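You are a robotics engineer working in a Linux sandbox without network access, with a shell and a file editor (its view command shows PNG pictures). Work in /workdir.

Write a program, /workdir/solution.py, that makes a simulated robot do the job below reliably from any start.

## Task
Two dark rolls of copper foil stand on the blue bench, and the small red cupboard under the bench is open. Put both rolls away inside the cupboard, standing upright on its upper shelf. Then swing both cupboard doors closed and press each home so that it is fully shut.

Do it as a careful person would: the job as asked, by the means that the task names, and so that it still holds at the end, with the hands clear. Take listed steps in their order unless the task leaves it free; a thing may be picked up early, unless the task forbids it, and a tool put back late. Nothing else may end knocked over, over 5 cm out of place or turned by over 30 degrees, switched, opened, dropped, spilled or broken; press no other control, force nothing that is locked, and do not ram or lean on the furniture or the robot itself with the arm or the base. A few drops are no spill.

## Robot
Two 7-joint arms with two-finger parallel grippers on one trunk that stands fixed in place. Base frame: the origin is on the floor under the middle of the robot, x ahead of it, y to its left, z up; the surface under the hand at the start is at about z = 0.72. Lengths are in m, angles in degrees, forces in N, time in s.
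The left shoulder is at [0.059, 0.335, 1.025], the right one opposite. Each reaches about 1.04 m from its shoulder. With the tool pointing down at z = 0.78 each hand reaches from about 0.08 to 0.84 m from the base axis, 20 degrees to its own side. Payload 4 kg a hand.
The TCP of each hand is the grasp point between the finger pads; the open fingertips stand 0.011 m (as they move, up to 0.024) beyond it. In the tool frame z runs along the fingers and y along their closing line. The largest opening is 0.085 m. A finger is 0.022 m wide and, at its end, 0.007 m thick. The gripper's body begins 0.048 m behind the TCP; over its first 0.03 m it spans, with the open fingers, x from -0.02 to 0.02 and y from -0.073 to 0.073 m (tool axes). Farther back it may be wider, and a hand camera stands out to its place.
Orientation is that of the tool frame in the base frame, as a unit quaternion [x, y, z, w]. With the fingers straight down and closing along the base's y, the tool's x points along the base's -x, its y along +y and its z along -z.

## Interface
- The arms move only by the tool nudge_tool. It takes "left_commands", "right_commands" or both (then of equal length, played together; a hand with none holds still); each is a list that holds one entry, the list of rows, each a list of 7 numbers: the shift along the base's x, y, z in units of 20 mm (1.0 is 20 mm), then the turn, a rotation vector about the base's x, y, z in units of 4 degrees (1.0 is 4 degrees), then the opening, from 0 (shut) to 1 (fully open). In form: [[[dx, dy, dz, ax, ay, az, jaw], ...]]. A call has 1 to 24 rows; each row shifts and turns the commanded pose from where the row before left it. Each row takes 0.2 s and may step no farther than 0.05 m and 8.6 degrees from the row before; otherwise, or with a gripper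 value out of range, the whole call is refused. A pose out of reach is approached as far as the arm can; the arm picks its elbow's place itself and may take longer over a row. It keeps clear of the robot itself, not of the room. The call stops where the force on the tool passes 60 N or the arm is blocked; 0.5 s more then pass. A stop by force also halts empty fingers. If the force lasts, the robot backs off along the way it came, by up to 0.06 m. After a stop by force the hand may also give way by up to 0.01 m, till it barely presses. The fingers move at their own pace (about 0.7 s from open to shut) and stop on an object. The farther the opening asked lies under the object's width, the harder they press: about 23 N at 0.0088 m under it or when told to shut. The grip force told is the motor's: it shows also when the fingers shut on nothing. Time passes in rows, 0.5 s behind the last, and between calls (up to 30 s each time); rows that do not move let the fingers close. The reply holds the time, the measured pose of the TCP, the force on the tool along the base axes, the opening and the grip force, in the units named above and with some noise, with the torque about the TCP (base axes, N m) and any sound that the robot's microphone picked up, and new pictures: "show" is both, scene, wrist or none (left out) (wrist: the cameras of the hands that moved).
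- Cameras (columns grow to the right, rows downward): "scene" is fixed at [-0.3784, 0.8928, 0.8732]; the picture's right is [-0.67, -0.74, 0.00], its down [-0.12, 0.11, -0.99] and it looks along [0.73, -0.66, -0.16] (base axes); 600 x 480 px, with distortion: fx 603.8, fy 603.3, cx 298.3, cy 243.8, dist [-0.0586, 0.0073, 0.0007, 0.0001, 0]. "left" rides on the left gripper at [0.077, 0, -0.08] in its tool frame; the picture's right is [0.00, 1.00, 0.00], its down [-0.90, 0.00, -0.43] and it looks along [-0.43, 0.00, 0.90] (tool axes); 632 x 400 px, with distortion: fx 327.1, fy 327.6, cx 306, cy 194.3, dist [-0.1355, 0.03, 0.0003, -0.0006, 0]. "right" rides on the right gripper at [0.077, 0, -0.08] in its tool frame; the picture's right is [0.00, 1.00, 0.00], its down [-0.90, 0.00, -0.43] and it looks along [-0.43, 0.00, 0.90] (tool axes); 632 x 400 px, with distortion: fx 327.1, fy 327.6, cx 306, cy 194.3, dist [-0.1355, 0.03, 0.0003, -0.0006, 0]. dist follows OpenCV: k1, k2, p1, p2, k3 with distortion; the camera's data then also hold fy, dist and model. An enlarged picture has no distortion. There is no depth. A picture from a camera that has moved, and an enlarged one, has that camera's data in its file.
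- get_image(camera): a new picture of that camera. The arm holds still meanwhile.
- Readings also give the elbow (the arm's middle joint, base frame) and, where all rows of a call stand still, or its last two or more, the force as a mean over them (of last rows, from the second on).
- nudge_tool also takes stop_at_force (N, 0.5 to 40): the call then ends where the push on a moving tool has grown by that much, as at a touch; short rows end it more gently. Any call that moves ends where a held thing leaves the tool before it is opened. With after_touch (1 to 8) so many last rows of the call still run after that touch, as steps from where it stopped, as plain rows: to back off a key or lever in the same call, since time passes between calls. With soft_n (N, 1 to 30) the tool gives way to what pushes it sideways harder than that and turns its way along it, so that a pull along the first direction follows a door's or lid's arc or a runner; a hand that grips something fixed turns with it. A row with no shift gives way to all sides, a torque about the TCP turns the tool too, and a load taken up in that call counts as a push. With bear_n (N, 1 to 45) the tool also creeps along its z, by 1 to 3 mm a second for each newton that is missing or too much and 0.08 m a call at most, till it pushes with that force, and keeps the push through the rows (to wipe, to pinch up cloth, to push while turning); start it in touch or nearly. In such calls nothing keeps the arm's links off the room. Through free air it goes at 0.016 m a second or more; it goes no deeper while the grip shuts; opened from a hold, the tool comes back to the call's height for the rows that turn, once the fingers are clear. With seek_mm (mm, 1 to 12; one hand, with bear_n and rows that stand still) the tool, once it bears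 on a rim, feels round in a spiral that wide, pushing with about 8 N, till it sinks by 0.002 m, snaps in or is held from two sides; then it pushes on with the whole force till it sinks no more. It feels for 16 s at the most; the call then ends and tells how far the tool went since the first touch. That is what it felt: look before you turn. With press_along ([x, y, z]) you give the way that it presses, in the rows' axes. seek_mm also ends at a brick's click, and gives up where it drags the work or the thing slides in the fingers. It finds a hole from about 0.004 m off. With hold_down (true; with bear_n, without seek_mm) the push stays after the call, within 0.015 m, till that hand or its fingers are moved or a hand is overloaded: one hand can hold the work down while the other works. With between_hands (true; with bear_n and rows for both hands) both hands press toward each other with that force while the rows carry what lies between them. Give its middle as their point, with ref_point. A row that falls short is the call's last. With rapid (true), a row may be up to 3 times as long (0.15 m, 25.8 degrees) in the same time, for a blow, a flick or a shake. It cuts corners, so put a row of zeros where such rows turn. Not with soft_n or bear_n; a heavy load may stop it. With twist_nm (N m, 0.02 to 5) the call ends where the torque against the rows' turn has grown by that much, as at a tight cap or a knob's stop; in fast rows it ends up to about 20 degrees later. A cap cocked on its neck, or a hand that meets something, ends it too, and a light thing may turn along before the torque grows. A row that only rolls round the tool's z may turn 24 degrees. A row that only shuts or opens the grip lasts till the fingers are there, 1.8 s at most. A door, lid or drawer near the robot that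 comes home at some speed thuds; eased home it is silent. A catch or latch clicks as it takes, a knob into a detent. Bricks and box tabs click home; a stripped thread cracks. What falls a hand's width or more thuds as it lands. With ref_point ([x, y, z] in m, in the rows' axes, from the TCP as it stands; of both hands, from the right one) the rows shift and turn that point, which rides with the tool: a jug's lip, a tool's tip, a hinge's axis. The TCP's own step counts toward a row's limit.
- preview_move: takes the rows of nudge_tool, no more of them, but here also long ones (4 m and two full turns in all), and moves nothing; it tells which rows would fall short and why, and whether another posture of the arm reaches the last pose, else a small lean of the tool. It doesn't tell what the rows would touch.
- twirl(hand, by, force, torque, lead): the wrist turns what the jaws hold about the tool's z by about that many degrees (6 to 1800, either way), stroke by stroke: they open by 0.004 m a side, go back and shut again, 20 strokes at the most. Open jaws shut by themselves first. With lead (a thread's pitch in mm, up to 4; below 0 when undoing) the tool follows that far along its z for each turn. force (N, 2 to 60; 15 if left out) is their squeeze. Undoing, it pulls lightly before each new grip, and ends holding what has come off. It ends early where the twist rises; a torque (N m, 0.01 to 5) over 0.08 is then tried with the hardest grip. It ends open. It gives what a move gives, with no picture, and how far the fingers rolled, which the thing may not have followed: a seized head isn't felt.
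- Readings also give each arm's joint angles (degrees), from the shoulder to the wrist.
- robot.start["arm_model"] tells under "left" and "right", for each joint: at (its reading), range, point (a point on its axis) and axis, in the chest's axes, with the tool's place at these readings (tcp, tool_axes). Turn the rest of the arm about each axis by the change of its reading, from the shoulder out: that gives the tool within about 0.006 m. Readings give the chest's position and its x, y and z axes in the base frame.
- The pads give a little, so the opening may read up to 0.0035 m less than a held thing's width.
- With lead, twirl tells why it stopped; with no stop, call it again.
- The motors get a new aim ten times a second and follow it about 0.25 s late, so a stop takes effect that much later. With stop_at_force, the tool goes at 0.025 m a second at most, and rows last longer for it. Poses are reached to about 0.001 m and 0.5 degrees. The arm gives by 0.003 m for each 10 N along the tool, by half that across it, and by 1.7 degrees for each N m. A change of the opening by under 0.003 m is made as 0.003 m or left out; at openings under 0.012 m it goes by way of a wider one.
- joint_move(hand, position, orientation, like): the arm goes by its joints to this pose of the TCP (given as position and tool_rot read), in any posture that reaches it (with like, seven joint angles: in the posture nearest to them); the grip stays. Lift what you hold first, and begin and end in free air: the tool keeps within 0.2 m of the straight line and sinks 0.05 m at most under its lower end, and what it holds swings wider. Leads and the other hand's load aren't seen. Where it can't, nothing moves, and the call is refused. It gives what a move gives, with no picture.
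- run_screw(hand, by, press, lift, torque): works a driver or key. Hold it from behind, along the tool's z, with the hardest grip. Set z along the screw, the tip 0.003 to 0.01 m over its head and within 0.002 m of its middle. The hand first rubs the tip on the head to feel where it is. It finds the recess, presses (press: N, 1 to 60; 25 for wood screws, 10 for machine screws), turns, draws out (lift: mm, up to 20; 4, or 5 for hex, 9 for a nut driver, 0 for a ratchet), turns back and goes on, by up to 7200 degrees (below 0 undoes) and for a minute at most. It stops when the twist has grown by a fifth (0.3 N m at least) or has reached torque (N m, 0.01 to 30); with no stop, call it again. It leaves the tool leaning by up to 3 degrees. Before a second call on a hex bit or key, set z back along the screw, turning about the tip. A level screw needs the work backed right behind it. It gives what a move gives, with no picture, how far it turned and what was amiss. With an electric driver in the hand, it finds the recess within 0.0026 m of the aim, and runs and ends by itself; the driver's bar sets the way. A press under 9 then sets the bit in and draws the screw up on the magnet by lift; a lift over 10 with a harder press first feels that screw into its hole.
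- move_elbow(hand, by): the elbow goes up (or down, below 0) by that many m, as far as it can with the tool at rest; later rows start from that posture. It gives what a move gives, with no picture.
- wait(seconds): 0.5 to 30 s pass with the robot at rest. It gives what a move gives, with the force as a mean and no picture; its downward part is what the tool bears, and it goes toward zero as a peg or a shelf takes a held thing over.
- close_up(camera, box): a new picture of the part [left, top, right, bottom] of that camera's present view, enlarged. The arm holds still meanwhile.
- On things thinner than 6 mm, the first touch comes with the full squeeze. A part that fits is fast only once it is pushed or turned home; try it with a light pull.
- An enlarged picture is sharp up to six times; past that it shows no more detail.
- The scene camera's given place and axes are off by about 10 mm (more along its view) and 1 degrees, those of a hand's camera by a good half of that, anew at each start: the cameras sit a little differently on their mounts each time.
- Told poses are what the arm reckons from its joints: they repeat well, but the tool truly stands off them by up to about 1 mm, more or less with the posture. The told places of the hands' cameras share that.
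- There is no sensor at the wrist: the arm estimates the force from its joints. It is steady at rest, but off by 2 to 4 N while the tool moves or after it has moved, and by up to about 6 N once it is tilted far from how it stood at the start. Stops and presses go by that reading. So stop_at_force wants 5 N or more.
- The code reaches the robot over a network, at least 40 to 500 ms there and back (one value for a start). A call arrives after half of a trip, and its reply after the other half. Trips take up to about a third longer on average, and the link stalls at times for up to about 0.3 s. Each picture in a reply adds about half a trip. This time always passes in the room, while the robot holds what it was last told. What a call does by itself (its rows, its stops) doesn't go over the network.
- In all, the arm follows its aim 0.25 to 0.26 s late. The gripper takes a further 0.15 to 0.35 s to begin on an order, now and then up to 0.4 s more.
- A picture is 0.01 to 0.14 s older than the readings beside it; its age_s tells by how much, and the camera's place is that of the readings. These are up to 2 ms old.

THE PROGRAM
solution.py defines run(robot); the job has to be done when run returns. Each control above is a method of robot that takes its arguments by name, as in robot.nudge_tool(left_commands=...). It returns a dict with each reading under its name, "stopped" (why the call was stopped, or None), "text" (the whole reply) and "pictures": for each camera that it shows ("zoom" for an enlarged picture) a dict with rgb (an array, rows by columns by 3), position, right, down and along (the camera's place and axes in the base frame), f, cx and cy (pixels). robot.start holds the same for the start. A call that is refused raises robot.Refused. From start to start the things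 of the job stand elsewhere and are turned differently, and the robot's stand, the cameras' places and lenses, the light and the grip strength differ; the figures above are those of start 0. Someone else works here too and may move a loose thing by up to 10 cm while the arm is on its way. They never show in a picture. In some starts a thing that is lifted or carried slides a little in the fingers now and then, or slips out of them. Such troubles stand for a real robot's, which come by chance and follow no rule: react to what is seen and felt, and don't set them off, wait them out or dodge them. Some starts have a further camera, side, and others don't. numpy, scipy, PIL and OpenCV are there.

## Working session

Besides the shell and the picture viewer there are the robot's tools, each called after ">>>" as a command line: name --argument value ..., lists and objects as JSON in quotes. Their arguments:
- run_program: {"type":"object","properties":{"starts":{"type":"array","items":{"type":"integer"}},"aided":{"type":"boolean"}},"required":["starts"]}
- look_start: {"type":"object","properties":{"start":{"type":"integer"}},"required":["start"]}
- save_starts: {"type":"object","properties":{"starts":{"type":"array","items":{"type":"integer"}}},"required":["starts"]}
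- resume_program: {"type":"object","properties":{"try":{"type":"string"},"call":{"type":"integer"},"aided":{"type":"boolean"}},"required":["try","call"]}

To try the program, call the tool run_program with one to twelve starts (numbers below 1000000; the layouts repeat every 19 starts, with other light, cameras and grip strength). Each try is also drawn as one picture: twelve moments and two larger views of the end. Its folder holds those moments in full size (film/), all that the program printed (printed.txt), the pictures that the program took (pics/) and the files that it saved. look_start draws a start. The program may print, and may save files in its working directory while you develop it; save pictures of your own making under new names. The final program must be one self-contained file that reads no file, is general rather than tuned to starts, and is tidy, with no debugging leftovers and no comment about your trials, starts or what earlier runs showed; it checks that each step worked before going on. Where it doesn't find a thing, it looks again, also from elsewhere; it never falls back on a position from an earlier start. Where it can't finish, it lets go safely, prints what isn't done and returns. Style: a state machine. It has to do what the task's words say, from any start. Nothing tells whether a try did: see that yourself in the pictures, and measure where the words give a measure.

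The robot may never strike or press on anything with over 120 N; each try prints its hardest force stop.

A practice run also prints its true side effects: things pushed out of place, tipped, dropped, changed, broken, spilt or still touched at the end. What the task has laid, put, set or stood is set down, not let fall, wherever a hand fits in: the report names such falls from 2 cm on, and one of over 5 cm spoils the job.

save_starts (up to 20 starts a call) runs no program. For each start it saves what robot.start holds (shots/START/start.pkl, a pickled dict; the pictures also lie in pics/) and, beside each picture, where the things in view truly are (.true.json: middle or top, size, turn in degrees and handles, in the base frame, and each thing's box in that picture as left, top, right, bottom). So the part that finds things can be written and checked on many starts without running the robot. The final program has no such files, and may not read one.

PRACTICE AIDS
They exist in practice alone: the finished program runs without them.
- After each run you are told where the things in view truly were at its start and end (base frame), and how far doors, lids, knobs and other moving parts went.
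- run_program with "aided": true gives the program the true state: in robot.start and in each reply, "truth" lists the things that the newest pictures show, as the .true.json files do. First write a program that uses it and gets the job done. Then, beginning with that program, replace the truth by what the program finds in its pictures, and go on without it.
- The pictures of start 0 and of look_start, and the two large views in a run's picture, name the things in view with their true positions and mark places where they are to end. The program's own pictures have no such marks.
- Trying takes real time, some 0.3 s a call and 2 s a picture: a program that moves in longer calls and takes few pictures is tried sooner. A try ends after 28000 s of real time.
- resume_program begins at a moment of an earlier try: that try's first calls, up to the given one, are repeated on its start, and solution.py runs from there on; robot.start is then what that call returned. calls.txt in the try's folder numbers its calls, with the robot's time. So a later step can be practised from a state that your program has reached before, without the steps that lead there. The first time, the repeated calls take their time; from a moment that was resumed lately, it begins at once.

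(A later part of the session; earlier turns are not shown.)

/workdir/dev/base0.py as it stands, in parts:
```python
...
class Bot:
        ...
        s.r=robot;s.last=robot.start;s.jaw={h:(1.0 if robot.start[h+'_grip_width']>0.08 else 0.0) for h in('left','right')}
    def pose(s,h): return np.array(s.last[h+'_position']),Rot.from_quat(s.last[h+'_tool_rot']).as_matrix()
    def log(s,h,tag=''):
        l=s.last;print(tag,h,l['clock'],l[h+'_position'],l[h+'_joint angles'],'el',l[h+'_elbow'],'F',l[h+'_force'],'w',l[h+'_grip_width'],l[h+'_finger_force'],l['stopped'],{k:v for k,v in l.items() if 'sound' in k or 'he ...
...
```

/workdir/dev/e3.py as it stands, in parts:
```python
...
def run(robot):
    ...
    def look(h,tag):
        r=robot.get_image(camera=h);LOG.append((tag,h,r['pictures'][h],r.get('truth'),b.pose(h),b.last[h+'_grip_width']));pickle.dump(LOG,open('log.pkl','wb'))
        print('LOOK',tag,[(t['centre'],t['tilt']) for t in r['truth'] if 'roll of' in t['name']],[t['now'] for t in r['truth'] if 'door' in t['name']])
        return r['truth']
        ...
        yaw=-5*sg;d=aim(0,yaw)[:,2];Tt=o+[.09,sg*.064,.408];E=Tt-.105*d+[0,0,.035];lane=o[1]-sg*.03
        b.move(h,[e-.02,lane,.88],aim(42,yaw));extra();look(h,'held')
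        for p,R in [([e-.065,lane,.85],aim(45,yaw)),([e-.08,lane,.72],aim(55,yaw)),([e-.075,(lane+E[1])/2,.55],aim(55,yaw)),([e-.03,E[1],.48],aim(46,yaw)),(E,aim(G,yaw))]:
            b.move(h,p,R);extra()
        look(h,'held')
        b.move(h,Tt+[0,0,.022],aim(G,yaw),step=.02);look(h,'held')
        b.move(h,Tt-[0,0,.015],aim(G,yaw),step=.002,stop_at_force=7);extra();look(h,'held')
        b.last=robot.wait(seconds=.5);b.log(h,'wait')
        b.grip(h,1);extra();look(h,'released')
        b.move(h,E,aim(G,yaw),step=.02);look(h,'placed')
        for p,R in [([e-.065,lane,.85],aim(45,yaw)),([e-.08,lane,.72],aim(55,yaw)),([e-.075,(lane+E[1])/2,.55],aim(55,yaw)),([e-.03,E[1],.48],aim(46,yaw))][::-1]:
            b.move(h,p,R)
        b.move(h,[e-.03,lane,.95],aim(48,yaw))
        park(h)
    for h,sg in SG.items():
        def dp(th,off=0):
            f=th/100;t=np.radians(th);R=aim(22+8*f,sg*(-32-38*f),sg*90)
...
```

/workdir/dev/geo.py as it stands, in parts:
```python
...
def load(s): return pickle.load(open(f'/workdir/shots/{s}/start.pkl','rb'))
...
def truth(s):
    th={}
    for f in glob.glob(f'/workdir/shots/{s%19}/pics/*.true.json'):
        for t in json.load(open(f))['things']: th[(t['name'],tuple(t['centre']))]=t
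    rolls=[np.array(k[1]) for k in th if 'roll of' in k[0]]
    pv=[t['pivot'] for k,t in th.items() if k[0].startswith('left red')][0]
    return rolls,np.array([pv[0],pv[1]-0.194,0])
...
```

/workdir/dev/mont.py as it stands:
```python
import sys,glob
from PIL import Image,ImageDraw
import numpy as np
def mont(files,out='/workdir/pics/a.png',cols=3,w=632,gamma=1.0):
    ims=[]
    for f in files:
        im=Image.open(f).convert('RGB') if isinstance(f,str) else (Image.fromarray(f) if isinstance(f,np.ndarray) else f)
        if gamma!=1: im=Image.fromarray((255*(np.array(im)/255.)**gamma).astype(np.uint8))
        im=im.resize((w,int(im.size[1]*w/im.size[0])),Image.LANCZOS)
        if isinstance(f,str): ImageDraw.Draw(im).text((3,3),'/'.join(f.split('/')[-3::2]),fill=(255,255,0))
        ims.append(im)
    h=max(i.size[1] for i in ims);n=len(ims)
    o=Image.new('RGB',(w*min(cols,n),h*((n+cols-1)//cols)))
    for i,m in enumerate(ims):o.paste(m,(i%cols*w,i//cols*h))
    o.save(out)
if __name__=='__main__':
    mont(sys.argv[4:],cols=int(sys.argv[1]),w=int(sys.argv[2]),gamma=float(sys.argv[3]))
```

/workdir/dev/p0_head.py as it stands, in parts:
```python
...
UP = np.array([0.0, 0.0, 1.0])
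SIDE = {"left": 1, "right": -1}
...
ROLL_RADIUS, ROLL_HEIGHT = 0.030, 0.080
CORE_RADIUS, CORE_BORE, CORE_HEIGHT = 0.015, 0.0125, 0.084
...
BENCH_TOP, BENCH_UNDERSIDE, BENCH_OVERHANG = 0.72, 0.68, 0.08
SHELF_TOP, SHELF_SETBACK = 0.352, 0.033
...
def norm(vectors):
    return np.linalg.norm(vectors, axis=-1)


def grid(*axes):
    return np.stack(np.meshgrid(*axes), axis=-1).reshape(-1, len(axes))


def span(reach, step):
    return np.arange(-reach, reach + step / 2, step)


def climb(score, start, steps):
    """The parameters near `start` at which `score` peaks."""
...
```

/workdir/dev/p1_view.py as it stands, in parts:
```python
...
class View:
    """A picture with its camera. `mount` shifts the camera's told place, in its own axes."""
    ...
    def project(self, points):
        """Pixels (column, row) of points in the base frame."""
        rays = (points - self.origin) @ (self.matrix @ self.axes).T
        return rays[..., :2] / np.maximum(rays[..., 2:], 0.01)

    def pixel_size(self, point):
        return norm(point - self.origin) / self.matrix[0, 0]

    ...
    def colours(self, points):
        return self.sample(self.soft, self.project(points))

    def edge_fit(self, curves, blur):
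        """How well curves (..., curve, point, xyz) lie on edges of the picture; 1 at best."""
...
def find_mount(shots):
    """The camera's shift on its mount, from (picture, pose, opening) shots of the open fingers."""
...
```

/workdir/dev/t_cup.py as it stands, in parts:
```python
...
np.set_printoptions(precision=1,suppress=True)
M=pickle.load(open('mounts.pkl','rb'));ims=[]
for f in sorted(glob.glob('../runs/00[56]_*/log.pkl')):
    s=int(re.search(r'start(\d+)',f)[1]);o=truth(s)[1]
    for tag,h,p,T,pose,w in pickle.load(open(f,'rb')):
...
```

```bash
cd /workdir/dev; cat > p2_roll.py <<'E'
def circle(radius, height, count=32):
    angles = np.linspace(0, 2 * np.pi, count + 1)
    return np.column_stack([radius * np.cos(angles), radius * np.sin(angles), 0 * angles + height])


ROLL_EDGES = np.array([circle(ROLL_RADIUS, ROLL_HEIGHT), circle(CORE_RADIUS, CORE_HEIGHT),
                       circle(CORE_BORE, CORE_HEIGHT)])


def has_roll_colours(view, places):
    """For each place, whether the picture shows a pale, warm core there with no blue around it."""
    r, g, b = view.colours(places[:, None] + circle(0.008, ROLL_HEIGHT, 6))
    core = (r > 60) & (r >= 0.97 * g) & (g > 0.55 * r) & (b > 0.25 * r) & ((b < 0.9 * r) | (r > 245))
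    r, g, b = view.colours(places[:, None] + circle(0.022, ROLL_HEIGHT, 10))
    foil = (r > 1.15 * np.maximum(g, b)) | (r > 245)
    return (core.mean(axis=1) > 0.6) & (foil.mean(axis=1) > 0.5)


def fit_roll(view, place, free):
    """The place near the given one whose roll fits best, moved along the first `free` axes."""
    for blur in (2.0, 1.0):
        step = blur * view.pixel_size(place + ROLL_HEIGHT * UP)
        rest = place[free:]
        moved = climb(lambda part: view.edge_fit(np.r_[part, rest] + ROLL_EDGES, blur),
                      place[:free], step * np.array([1, 1, 3])[:free])
        place = np.r_[moved, rest]
    return place, view.edge_fit(place + ROLL_EDGES, 1.0)


def find_rolls(view, places, free=2, least=0.3):
    """The upright rolls that the picture shows at or near any of the given places."""
    places = places[has_roll_colours(view, places)]
    places = places[np.argsort(-view.edge_fit(places[:, None, None] + ROLL_EDGES, 2.0))]
    found = []
    while len(places):
        place, score = fit_roll(view, places[0], free)
        if score > least:
            found.append((place, score))
        places = places[norm((places - places[0])[:, :2]) > 1.8 * ROLL_RADIUS]
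    return found


E
cat p0_head.py p1_view.py p2_roll.py > v.py
cat > t_roll.py <<'E'
from v import *
import pickle,glob,time,re,sys
from mont import mont
from geo import truth
np.set_printoptions(precision=1,suppress=True)
M=pickle.load(open('mounts.pkl','rb'));ims=[];S={};F=[]
for f in sorted(glob.glob('../runs/00[56]_*/log.pkl')):
    s=int(re.search(r'start(\d+)',f)[1]);o=truth(s)[1]
    for tag,h,p,T,pose,w in pickle.load(open(f,'rb')):
        if tag in('survey','over','pre','placed','cup'):
            v=View(p,M[f,h])
            z=SHELF_TOP if tag=='placed' else BENCH_TOP
            P=o+(grid(np.arange(.03,.25,.003),span(.17,.003),[z]) if tag=='placed' else grid(np.arange(-.08,.35,.004),span(.6,.004),[z]))
            t=time.time();R=find_rolls(v,P,least=0.0)
            tr=[np.array(t['centre'])-[0,0,.042] for t in T if 'roll of' in t['name'] and abs(t['centre'][2]-.042-z)<.01]
            got=set()
            for pl,sc in R:
                d=[norm(pl-t) for t in tr]
                if d and min(d)<.025: got.add(np.argmin(d));S.setdefault(tag,[]).append((sc,min(d)*1000))
                else: F.append((round(sc,2),s,tag,pl*100))
            for i,t in enumerate(tr):
                u=v.project(t+.08*UP)
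                if i not in got and 0<u[0]<632 and 0<u[1]<400: print('miss',s,tag,u)
for k,a in S.items():
    a=np.array(a);print(k,len(a),'score',np.sort(a[:,0]*100)[[0,1,2,3,len(a)//2,-1]],'err',np.sort(a[:,1])[[len(a)//2,-3,-2,-1]])
print(len(F));[print(x) for x in sorted(F,key=lambda x:-x[0])[:8]]
E
time python3 t_roll.py
```

```text
miss 0 placed [296.9 107.7]
miss 18 survey [485.8 256.1]
survey 42 score [27.  33.3 36.6 48.7 61.4 69.7] err [ 2.8  9.3 13.4 13.6]
cup 9 score [24.5 29.1 34.8 38.6 41.9 66.2] err [2.4 4.5 5.6 6.8]
over 20 score [38.6 61.6 64.1 67.  70.3 72.2] err [ 1.4  2.9  3.7 10.3]
pre 19 score [40.9 61.3 70.4 70.7 72.5 74. ] err [0.9 1.4 1.7 2.1]
placed 20 score [44.9 47.  50.  50.5 55.7 61.4] err [1.7 3.6 4.1 4.5]
134
(np.float64(0.23), 0, 'placed', array([74.3, 10.4, 35.2]))
(np.float64(0.23), 10, 'survey', array([ 97.4, -33.4,  72. ]))
(np.float64(0.23), 13, 'pre', array([76.4, 44.2, 72. ]))
(np.float64(0.23), 13, 'placed', array([79.7, 10.8, 35.2]))
(np.float64(0.23), 5, 'pre', array([ 78.1, -26.7,  72. ]))
(np.float64(0.22), 17, 'placed', array([79.5, 19.2, 35.2]))
(np.float64(0.22), 3, 'survey', array([ 80.8, -12. ,  72. ]))
(np.float64(0.22), 3, 'placed', array([78.7,  3.5, 35.2]))
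real	0m18.381s
user	0m17.644s
sys	0m1.207s
```

```bash
cd /workdir/dev; cat > t_roll2.py <<'E'
from v import *
import pickle,glob,time,re,sys
from mont import mont
from geo import truth
from PIL import Image,ImageDraw
np.set_printoptions(precision=1,suppress=True)
M=pickle.load(open('mounts.pkl','rb'));ims=[]
for f in sorted(glob.glob('../runs/00[56]_*/log.pkl')):
    s=int(re.search(r'start(\d+)',f)[1]);o=truth(s)[1]
    for tag,h,p,T,pose,w in pickle.load(open(f,'rb')):
        if tag in('survey','over','pre','placed'):
            v=View(p,M[f,h])
            z=SHELF_TOP if tag=='placed' else BENCH_TOP
            for t in [np.array(t['centre'])-[0,0,.042] for t in T if 'roll of' in t['name'] and abs(t['centre'][2]-.042-z)<.01]:
                u=v.project(t+.08*UP)
                if not(0<u[0]<632 and 0<u[1]<400):continue
                R=find_rolls(v,t+grid(span(.02,.004),span(.02,.004),[0]),least=0)
                if not R or R[0][1]<.48 or norm(R[0][0]-t)>.008:
                    print(s,tag,u,R and (round(R[0][1],2),(R[0][0]-t)*1000), np.array(v.colours(t[None]+.08*UP)).ravel())
                    ims.append(Image.fromarray(v.rgb.astype(np.uint8)).crop((u[0]-60,u[1]-60,u[0]+60,u[1]+60)))
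mont(ims,cols=5,w=300)
E
python3 t_roll2.py
```

```text
0 placed [296.9 107.7] [] [70.4 54.8 35. ]
1 survey [512.3 204. ] (np.float64(0.6), array([ 3.8, -8.4,  0. ])) [252.3 230.5 169.9]
1 survey [513.2 204.5] (np.float64(0.61), array([ 3.7, -8.6,  0. ])) [251.5 222.8 161.6]
10 survey [172.3 257.4] (np.float64(0.27), array([5.7, 2.4, 0. ])) [78.  73.4 67.4]
10 pre [621.1  82.3] (np.float64(0.41), array([2.2, 1.6, 0. ])) [240.8 202.8 144.7]
18 survey [485.8 256.1] [] [232.8 198.6 145. ]
18 placed [561.6  70.5] (np.float64(0.45), array([1. , 0.3, 0. ])) [135.5 102.2  71.7]
3 survey [ 29.3 217.2] (np.float64(0.6), array([ -2.7, -13.3,   0. ])) [191.5 148.9  99.2]
3 survey [ 28.1 218. ] (np.float64(0.61), array([ -2.9, -13.4,   0. ])) [183.2 140.6  92.3]
5 survey [625.1 217.3] (np.float64(0.33), array([-0.8, -0.7,  0. ])) [255.  238.5 168.1]
5 survey [622.3 218.7] (np.float64(0.37), array([-1.5, -1.2,  0. ])) [240.9 197.4 137.6]
6 placed [65.6 94.4] (np.float64(0.47), array([ 4.5, -0.4,  0. ])) [139.6 101.8  67.2]
```

View /workdir/pics/a.png

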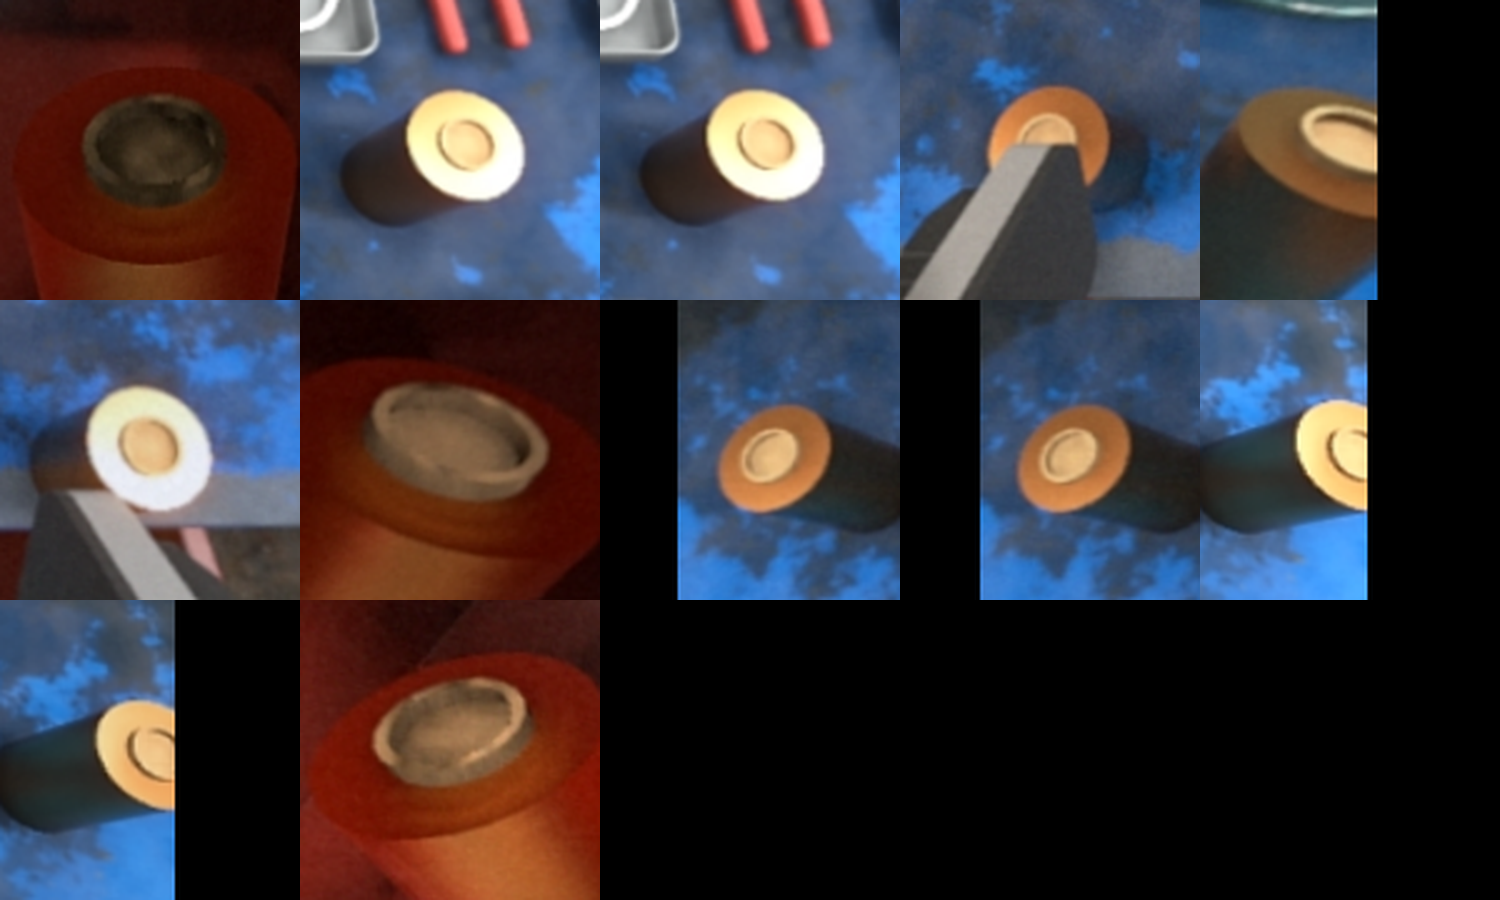

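```bash
cd /workdir/dev; python3 - <<'E'
s=open('p2_roll.py').read()
s=s.replace("core = (r > 60) & (r >= 0.97 * g) & (g > 0.55 * r) & (b > 0.25 * r) & ((b < 0.9 * r) | (r > 245))","core = (r > 0.95 * g) & (g > 0.5 * r) & (b > 0.2 * r) & ((b < 0.9 * r) | (r > 225))")
s=s.replace("foil = (r > 1.15 * np.maximum(g, b)) | (r > 245)","foil = (r > 1.1 * np.maximum(g, b)) | (r > 200)")
open('p2_roll.py','w').write(s)
E
cat p0_head.py p1_view.py p2_roll.py > v.py; time python3 t_roll.py
cat > t_held.py <<'E'
from v import *
import pickle,glob,time,re,sys
np.set_printoptions(precision=1,suppress=True,linewidth=200)
M=pickle.load(open('mounts.pkl','rb'));ims=[]
for f in sorted(glob.glob('../runs/00[56]_*/log.pkl')):
    s=int(re.search(r'start(\d+)',f)[1]);E={}
    for tag,h,p,T,pose,w in pickle.load(open(f,'rb')):
        if tag in('at','held','released'):
            v=View(p,M[f,h])
            tr=[(np.array(t['centre'])-[0,0,.042],t['tilt']) for t in T if 'roll of' in t['name'] and norm(t['centre']-pose[0])<.04]
            t=time.time();R=find_rolls(v,pose[0]-.056*UP+grid(span(.02,.0015),span(.012,.0015),np.arange(-.04,.015,.004)),3,least=0)
            if not tr: print(s,'none',[round(x[1],2) for x in R]);continue
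            if not R: print(s,'miss');continue
            E.setdefault(h,[]).append([*((R[0][0]-tr[0][0])*1000),R[0][1]*100,tr[0][1]])
    for h,e in E.items():
        e=np.array(e);u=e[e[:,4]<3];print(s,h,u.mean(0)[:3],u.std(0)[:3],u[:,3],e[e[:,4]>=3],round(time.time()-t,2))
E
python3 t_held.py
```

```text
survey 43 score [27.  33.3 36.6 48.7 61.4 69.7] err [ 2.7  9.3 13.4 13.6]
cup 10 score [10.5 24.5 29.1 34.8 41.9 66.2] err [ 3.8  5.6  6.8 23.3]
over 20 score [38.6 61.6 64.1 67.  70.3 72.2] err [ 1.4  2.9  3.7 10.3]
pre 19 score [40.9 61.3 70.4 70.7 72.5 74. ] err [0.9 1.4 1.7 2.1]
placed 21 score [41.4 44.9 47.  50.  55.6 61.4] err [1.7 3.6 4.1 4.5]
342
(np.float64(0.41), 5, 'over', array([80.7,  4.2, 72. ]))
(np.float64(0.4), 5, 'survey', array([88.9, 12.9, 72. ]))
(np.float64(0.39), 1, 'over', array([76.6, 17.2, 72. ]))
(np.float64(0.39), 5, 'survey', array([88.9, 12.8, 72. ]))
(np.float64(0.39), 5, 'pre', array([84.3,  1.1, 72. ]))
(np.float64(0.39), 6, 'survey', array([83.1,  4.5, 72. ]))
(np.float64(0.38), 1, 'over', array([76.5, 10.8, 72. ]))
(np.float64(0.38), 5, 'over', array([86.7,  4.4, 72. ]))
0 right [ 0.3 -0.9 -0.6] [0.1 0.3 0.2] [68.8 68.8 66.1 55.3 48.9 50.4 47.6] [[ 7.8  2.5 -9.3 44.4 10. ]] 0.16
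0 left [-0.2 -0.4  0.6] [0.5 0.3 0.3] [75.1 74.7 73.1 70.  69.3 70.4 70.2] [[ 6.9 -0.7 -2.2 54.6 10. ]] 0.16
1 left [0.9 0.1 0.2] [0.2 0.4 0.3] [68.8 69.4 69.  62.4 64.4 64.4 63.7] [[ 7.8 -0.7 -1.8 54.1 10. ]] 0.16
1 right [0.9 0.5 1.8] [0.6 0.7 0.2] [69.6 69.3 68.4 63.3 63.1 60.5 60.4] [[ 8.1  1.5 -1.2 53.3 10. ]] 0.17
10 left [-0.1 -0.  -0.5] [0.2 0.2 0.3] [69.8 69.8 69.9 62.1 60.7 61.6 60.7] [[ 7.8  0.2 -8.8 46.1 10. ]] 0.14
10 right [ 0.2 -0.1 -0.2] [0.3 0.4 0.2] [66.2 67.4 67.3 61.  49.5 53.5 52.9] [[ 7.1  0.3 -2.3 54.2 10. ]] 0.14
13 left [ 0.1 -0.3  0.3] [0.2 0.4 0.3] [71.1 71.2 70.8 65.8 59.1 62.2 61.1] [[ 6.9 -1.2 -3.  55.3  9. ]] 0.15
17 left [ 0.2 -0.6  0.4] [0.3 0.2 0.2] [71.3 71.2 69.4 68.6 65.3 63.6 65.1] [[ 7.6 -1.3 -2.1 56.1 10. ]] 0.16
17 right [-0.5 -0.5  0.6] [0.8 0.2 0.4] [71.4 69.1 68.7 63.2 61.8 63.  66. ] [[ 7.   0.3 -2.1 54.8 10. ]] 0.16
18 right [-0.1 -0.3  0.1] [0.4 0.2 0.1] [68.2 67.7 68.3 58.2 59.3 58.9 59.4] [[ 7.5  0.5 -2.8 53.7 10. ]] 0.17
18 left [ 0.2 -0.3  0.2] [0.1 0.2 0.3] [64.4 65.7 64.9 62.1 61.4 63.2 61.2] [[ 7.8 -0.6 -1.2 49.9 10. ]] 0.17
3 right [-0.2  0.4  0. ] [0.3 0.3 0.2] [71.3 72.  71.4 57.6 61.9 60.4 59.5] [[ 7.5  2.1 -3.5 52.1 10. ]] 0.15
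3 left [-0.3  0.1  0.4] [0.4 0.3 0.4] [73.4 72.8 71.8 68.6 67.5 68.1 66.4] [[ 8.1  0.1 -8.3 47.7  9. ]] 0.16
5 none [np.float64(0.71)]
5 none []
5 none [np.float64(0.09)]
5 none [np.float64(0.08)]
5 none [np.float64(0.06)]
5 none []
5 none [np.float64(0.07)]
5 none [np.float64(0.08)]
5 none [np.float64(0.08)]
5 none []
5 right [-0.  -0.4 -1.1] [0.1 0.1 0.1] [73.4 73.2] [] 0.05
5 left [-0.5 -0.6  0.7] [0.3 0.2 0.1] [64.3 64.9 66.9] [[ 5.4 -1.1 -0.5 56.   9. ]] 0.05
6 none []
6 none [np.float64(0.1)]
6 none [np.float64(0.1)]
6 none [np.float64(0.09)]
6 none []
6 left [0.7 0.6 0.1] [0.3 0.3 0.2] [72.2 72.2 72.5 64.6 66.  66.4 64.1] [[ 7.5 -0.6 -2.6 54.3  9. ]] 0.05
6 right [ 1.  -1.4  0.3] [0.3 0.4 0.2] [68.3 69.1 70. ] [] 0.05
real	0m20.787s
user	0m20.047s
sys	0m1.223s
```

```bash
cd /workdir/dev; sed -i 's/ & ((b < 0.9 \* r) | (r > 225))/ \& (b < 0.86 * r)/' p2_roll.py; cat p0_head.py p1_view.py p2_roll.py > v.py; time python3 t_roll.py
cat > t_roll3.py <<'E'
from v import *
from geo import load,truth
np.set_printoptions(precision=1,suppress=True,linewidth=200)
for s in range(20):
    S=load(s);tr,o=truth(s);out=[]
    for h in SIDE:
        pose=np.array(S[h+'_position']),Rotation.from_quat(S[h+'_tool_rot']).as_matrix();p=S['pictures'][h]
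        m,sc=find_mount([(p,pose,S[h+'_grip_width'])]);v=View(p,m)
        R=find_rolls(v,o+grid(np.arange(-.08,.35,.004),span(.6,.004),[.72]),least=.2)
        out.append(f'{m*1000} {sc:.2f} '+' '.join('(%.2f %.0f %s)'%(c,min(norm(pl-t+[0,0,.042]) for t in tr)*1000,np.array(v.colours(pl[None]+.08*UP)).ravel().astype(int)) for pl,c in R))
    print(s,' | '.join(out))
E
python3 t_roll3.py
```

```text
survey 43 score [27.  33.3 36.6 48.7 61.4 69.7] err [ 2.7  9.3 13.4 13.6]
cup 10 score [10.5 24.5 29.1 34.8 41.9 66.2] err [ 3.8  5.6  6.8 23.3]
over 20 score [38.6 61.6 64.1 67.  70.3 72.2] err [ 1.4  2.9  3.7 10.3]
pre 19 score [40.9 61.3 70.4 70.7 72.5 74. ] err [0.9 1.4 1.7 2.1]
placed 21 score [41.4 44.9 47.  50.  55.6 61.4] err [1.7 3.6 4.1 4.5]
138
(np.float64(0.22), 17, 'placed', array([81.3, 11.8, 35.2]))
(np.float64(0.21), 13, 'pre', array([73.2, 44.9, 72. ]))
(np.float64(0.21), 17, 'survey', array([ 54.3, -10. ,  72. ]))
(np.float64(0.21), 3, 'placed', array([80.1,  1. , 35.2]))
(np.float64(0.19), 1, 'placed', array([75. , -3.8, 35.2]))
(np.float64(0.19), 10, 'survey', array([ 54.4, -24.6,  72. ]))
(np.float64(0.19), 5, 'placed', array([80.2,  1.5, 35.2]))
(np.float64(0.18), 0, 'placed', array([75.1,  1.2, 35.2]))
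0 [  4.1  -2.7 -12.6] 0.47 (0.64 2 [254 224 158]) | [ 4.1 -4.   0.3] 0.48 (0.70 1 [246 213 151])
1 [-1.9  0.4  6.4] 0.39 (0.71 1 [254 229 168]) | [5.6 1.7 8. ] 0.53 (0.58 1 [220 196 145])
2 [-5.5 -3.4 -1.3] 0.40 (0.59 5 [252 221 164]) | [-4.6  3.3  2.3] 0.48 (0.64 1 [209 159 110])
3 [-4.7  0.4 -5. ] 0.42  | [ 5.5  1.4 -1. ] 0.50 (0.53 3 [245 198 136])
4 [ 5.  -3.6 -0.6] 0.44 (0.62 5 [220 182 130]) | [-1.  -9.2  2. ] 0.47 
5 [-1.8 -1.9  5.5] 0.59 (0.20 7 [170 130  81]) | [ 4.  -0.3 -7.2] 0.55 (0.69 2 [254 237 164])
6 [-2.8  3.8  4.2] 0.51 (0.66 1 [254 228 167]) | [ 3.6 -2.2 -1.4] 0.44 (0.60 2 [254 247 181])
7 [3.  3.5 0.9] 0.55 (0.67 1 [254 230 170]) (0.55 0 [254 229 168]) | [ 3.8 -2.4  3.5] 0.49 (0.59 2 [254 238 175]) (0.52 3 [254 241 178])
8 [-2.4 -5.2 -8.8] 0.45 (0.62 2 [246 205 144]) (0.29 3 [210 169 117]) (0.23 236 [238 229 212]) | [ 3.8 -0.2  5.3] 0.53 (0.69 1 [224 176 121])
9 [-3.8  9.4  6.6] 0.46 (0.69 3 [242 201 137]) | [1.3 2.8 1.6] 0.48 (0.61 5 [254 218 150]) (0.57 2 [196 147  98])
10 [-0.   4.3  5. ] 0.47 (0.60 1 [206 167 116]) | [-4.   3.2 10.4] 0.52 (0.66 5 [235 194 137]) (0.24 7 [0 0 0])
11 [-0.5 10.2 -4.8] 0.42 (0.67 3 [217 176 117]) (0.22 442 [233 226 205]) | [ 2.8 -1.2  7.2] 0.48 (0.71 4 [188 145  97])
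12 [-0.9 -3.2 -0.5] 0.36 (0.67 3 [252 206 144]) | [0.6 1.  7.6] 0.53 (0.69 3 [254 223 163])
13 [ -4.7  -6.6 -13. ] 0.47 (0.64 2 [253 225 161]) | [  3.9  -5.4 -10.1] 0.50 (0.61 2 [252 229 173])
14 [7.8 0.1 5. ] 0.46 (0.63 1 [234 197 141]) (0.63 2 [181 144 101]) (0.23 310 [231 226 215]) | [-2.  -3.5  1.7] 0.37 (0.61 4 [254 224 163]) (0.57 5 [210 167 119])
15 [ 2.6  1.4 -2.2] 0.46 (0.65 4 [254 235 173]) (0.62 5 [254 240 178]) (0.20 143 [249 143 138]) | [-2.7 -2.2 18.4] 0.42 (0.64 5 [254 254 191])
16 [-0.4  1.  -2.2] 0.51 (0.63 7 [254 206 138]) | [-2.7  4.   6. ] 0.46 (0.61 1 [254 254 183])
17 [ 1.7 -1.  -3.7] 0.51  | [ 0.  -2.5 -4.8] 0.48 
18 [ 4.   0.4 20.5] 0.44  | [-0.3 -0.6  4.9] 0.45 (0.57 2 [254 213 147])
19 [ -3.   -3.7 -10.1] 0.41 (0.61 4 [254 220 150]) | [-1.7 -0.9 -0.6] 0.50 (0.64 3 [254 224 158])
real	0m17.419s
user	0m16.772s
sys	0m1.138s
```

```bash
cd /workdir/dev; python3 - <<'E'
from geo import load
import numpy as np
np.set_printoptions(precision=4,suppress=True,linewidth=200)
S=load(0);print(S['arm_model']['left']);print([k for k in S])
for s in range(19):
    S=load(s);print(s,S['left_position'],S['right_position'],S['left_grip_width'],S['chest position'],np.array(S['left_tool_rot']).round(2),np.array(S['right_tool_rot']).round(2))
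E
cat ../runs/006_start1/calls.txt | head -20; grep -n "EXTRA\|nominal" ../runs/006_start1/printed.txt | head; grep -B1 -A1 "changed by" ../runs/006_start1/printed.txt | cut -c1-260
```

```text
{'at': [-10.67, 29.99, -42.68, 86.09, 20.92, 72.04, 145.44], 'range': [[-175.0, 175.0], [-126.0, 126.0], [-175.0, 175.0], [2.0, 145.0], [-175.0, 175.0], [-117.0, 117.0], [-175.0, 175.0]], 'point': [[0.06, 0.33, -0.1284], [0.059, 0.3353, 0.0], [0.1612, 0.361, 0.1822], [0.2617, 0.3752, 0.3666], [0.4221, 0.2572, 0.3047], [0.5049, 0.1997, 0.2721], [0.505, 0.1997, 0.1046]], 'axis': [[0.0, 0.0, -1.0], [-0.1851, 0.9827, 0.0], [0.4912, 0.0925, 0.8661], [0.4409, 0.8311, -0.3388], [0.783, -0.5407, -0.3075], [0.5685, 0.8227, 0.001], [0.0012, 0.0004, -1.0]], 'slides': [False, False, False, False, False, False, False], 'tcp': [0.5052, 0.1997, -0.0374], 'tool_axes': [[-1.0, 0.0015, -0.0012], [0.0015, 1.0, 0.0004], [0.0012, 0.0004, -1.0]]}
['stopped', 'text', 'clock', 'left_position', 'left_tool_rot', 'left_force', 'left_torque', 'left_grip_width', 'left_finger_force', 'left_joint angles', 'left_elbow', 'right_position', 'right_tool_rot', 'right_force', 'right_torque', 'right_grip_width', 'right_finger_force', 'right_joint angles', 'right_elbow', 'chest position', 'chest axes', 'pictures', 'arm_model']
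0 [0.5053, 0.1995, 0.9873] [0.5763, -0.2297, 0.9219] 0.0853 [-0.0, -0.0, 1.0248] [0. 1. 0. 0.] [ 0.  1.  0. -0.]
1 [0.5766, 0.247, 0.9161] [0.5385, -0.2712, 0.9813] 0.0852 [0.0002, 0.0001, 1.0248] [-0.  1. -0.  0.] [ 0.  1. -0.  0.]
2 [0.5286, 0.1263, 1.005] [0.5514, -0.4015, 0.9969] 0.0853 [0.0, 0.0, 1.0248] [ 0.  1. -0.  0.] [0. 1. 0. 0.]
3 [0.5615, 0.2796, 0.9578] [0.4985, -0.2161, 0.9965] 0.0852 [-0.0, 0.0, 1.0247] [-0.  1.  0.  0.] [0. 1. 0. 0.]
4 [0.569, 0.2629, 0.9604] [0.5755, -0.2503, 0.9238] 0.0851 [-0.0001, -0.0002, 1.0248] [0. 1. 0. 0.] [ 0.  1. -0.  0.]
5 [0.3914, 0.6677, 1.0165] [0.5711, -0.2575, 0.9301] 0.0853 [0.0, -0.0002, 1.0247] [0. 1. 0. 0.] [ 0.  1.  0. -0.]
6 [0.5151, 0.1731, 0.9831] [0.5533, -0.297, 0.9806] 0.0852 [-0.0001, 0.0002, 1.025] [0. 1. 0. 0.] [0. 1. 0. 0.]
7 [0.4811, 0.2541, 1.0044] [0.4932, -0.2276, 1.0115] 0.0851 [0.0002, 0.0001, 1.0247] [0. 1. 0. 0.] [0. 1. 0. 0.]
8 [0.513, 0.1793, 0.9864] [0.5793, -0.2808, 0.9362] 0.0852 [0.0001, -0.0001, 1.0248] [0. 1. 0. 0.] [0. 1. 0. 0.]
9 [0.5654, 0.2847, 0.9615] [0.5116, -0.184, 1.0142] 0.0851 [0.0002, -0.0, 1.0249] [-0.  1.  0.  0.] [0. 1. 0. 0.]
10 [0.5266, 0.1345, 1.0197] [0.5265, -0.3185, 0.9469] 0.085 [-0.0001, 0.0001, 1.0248] [0. 1. 0. 0.] [0. 1. 0. 0.]
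11 [0.5758, 0.247, 0.9622] [0.5803, -0.2363, 0.9233] 0.0852 [0.0, -0.0001, 1.0249] [0. 1. 0. 0.] [ 0.  1. -0.  0.]
12 [0.5616, 0.2786, 0.925] [0.5148, -0.1737, 0.9341] 0.0851 [0.0001, 0.0001, 1.0248] [0. 1. 0. 0.] [0. 1. 0. 0.]
13 [0.4868, 0.2413, 1.0169] [0.5349, -0.2594, 0.9611] 0.0851 [0.0, -0.0, 1.0248] [0. 1. 0. 0.] [0. 1. 0. 0.]
14 [0.5145, 0.1759, 0.9765] [0.5085, -0.1919, 1.0185] 0.0853 [0.0001, 0.0001, 1.0248] [0. 1. 0. 0.] [0. 1. 0. 0.]
15 [0.4784, 0.2588, 0.999] [0.5165, -0.1669, 0.958] 0.0853 [-0.0, -0.0002, 1.0247] [ 0.  1. -0.  0.] [-0.  1.  0. -0.]
16 [0.5393, 0.3187, 0.9272] [0.5002, -0.2135, 0.9656] 0.0851 [0.0001, 0.0001, 1.0249] [-0.  1.  0. -0.] [0. 1. 0. 0.]
17 [0.3235, 0.726, 0.926] [0.5296, -0.1226, 0.9505] 0.0853 [0.0, -0.0001, 1.0249] [0. 1. 0. 0.] [0. 1. 0. 0.]
18 [0.5753, 0.2302, 0.9261] [0.5149, -0.1753, 1.0066] 0.0853 [-0.0, -0.0001, 1.0247] [0. 1. 0. 0.] [0. 1. 0. 0.]
1 1.6 s nudge_tool
2 12.2 s joint_move
3 12.4 s get_image
4 15.7 s joint_move
5 16.9 s nudge_tool
6 27.2 s joint_move
7 27.5 s get_image
8 30.9 s joint_move
9 37.9 s joint_move
10 38.2 s get_image
11 45.5 s joint_move
12 45.8 s get_image
13 50.1 s joint_move
14 50.4 s get_image
15 51.9 s nudge_tool
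16 52.2 s get_image
17 54.1 s nudge_tool
18 54.4 s get_image
19 56.8 s nudge_tool
20 57.1 s get_image
34:   EXTRA ["stopped in row 16 (left hand): the force on the tool changed by as much as was asked; the commanded pose now lies on the row's line, as far along as the tool got"]
74:   EXTRA ["stopped in row 16 (right hand): the force on the tool changed by as much as was asked; the commanded pose now lies on the row's line, as far along as the tool got"]
101:   EXTRA ["stopped in row 13 (left hand): the force on the tool changed by as much as was asked; the commanded pose now lies on the row's line, as far along as the tool got"]
103:nominal [0.5573 0.0154 0.5499]
125:   EXTRA ['heard: click', "stopped in row 13 (right hand): the force on the tool changed by as much as was asked; the commanded pose now lies on the row's line, as far along as the tool got"]
127:nominal [ 0.5573 -0.0754  0.5499]
LOOK held [([0.67, 0.035, 0.416], 0), ([0.699, -0.057, 0.762], 0)] [100.0, 100.0]
mv left 79.2 [0.6711, 0.0338, 0.4078] [41.2, 109.7, 5.4, 61.8, -39.2, -48.2, 1.7] el [0.3611, 0.0731, 0.882] F [2.1, -2.0, 2.9] w 0.0592 27.7 stopped in row 16 (left hand): the force on the tool changed by as much as was asked; the commanded pose now lies on t
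   EXTRA ["stopped in row 16 (left hand): the force on the tool changed by as much as was asked; the commanded pose now lies on the row's line, as far along as the tool got"]
LOOK held [([0.671, 0.034, 0.394], 0), ([0.699, -0.057, 0.762], 0)] [100.0, 100.0]
--
LOOK held [([0.67, 0.035, 0.394], 0), ([0.669, -0.095, 0.416], 0)] [100.0, 100.0]
mv right 150.3 [0.6708, -0.0926, 0.4081] [31.7, 109.3, 0.5, 68.5, -27.2, -55.9, 0.7] el [0.4012, -0.126, 0.886] F [1.4, -0.6, -0.3] w 0.0596 27.3 stopped in row 16 (right hand): the force on the tool changed by as much as was asked; the commanded pose now lies
   EXTRA ["stopped in row 16 (right hand): the force on the tool changed by as much as was asked; the commanded pose now lies on the row's line, as far along as the tool got"]
LOOK held [([0.67, 0.035, 0.394], 0), ([0.671, -0.093, 0.394], 0)] [100.0, 100.0]
--
mv left 199.6 [0.5316, 0.0205, 0.552] [-5.5, 111.5, -33.3, 105.2, 27.3, -78.5, 140.2] el [0.45, 0.374, 0.874] F [2.8, -3.0, 2.9] w 0.0 21.1 None {'heard': 'click'}
mv left 203.0 [0.5551, 0.0168, 0.5497] [-4.7, 111.3, -35.2, 101.9, 25.1, -76.9, 139.4] el [0.4511, 0.3681, 0.8752] F [0.5, -3.4, 0.8] w 0.0 20.4 stopped in row 13 (left hand): the force on the tool changed by as much as was asked; the commanded pose now lies o
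   EXTRA ["stopped in row 13 (left hand): the force on the tool changed by as much as was asked; the commanded pose now lies on the row's line, as far along as the tool got"]
LOOK doorpress [([0.67, 0.035, 0.394], 0), ([0.669, -0.093, 0.394], 0)] [-0.0, 100.0]
--
mv right 244.5 [0.5312, -0.0803, 0.5535] [-16.9, 111.5, -30.1, 108.7, 35.1, -74.6, 142.5] el [0.4339, -0.4499, 0.8739] F [0.1, -1.4, 0.6] w 0.0 22.1 None {}
mv right 247.8 [0.5549, -0.0762, 0.5493] [-15.0, 111.7, -32.1, 105.3, 32.3, -74.3, 141.0] el [0.437, -0.4379, 0.873] F [-1.4, -0.3, -0.1] w 0.0 21.9 stopped in row 13 (right hand): the force on the tool changed by as much as was asked; the commanded pose now l
   EXTRA ['heard: click', "stopped in row 13 (right hand): the force on the tool changed by as much as was asked; the commanded pose now lies on the row's line, as far along as the tool got"]
LOOK doorpress [([0.67, 0.035, 0.394], 0), ([0.669, -0.093, 0.394], 0)] [-0.0, -0.0]
```

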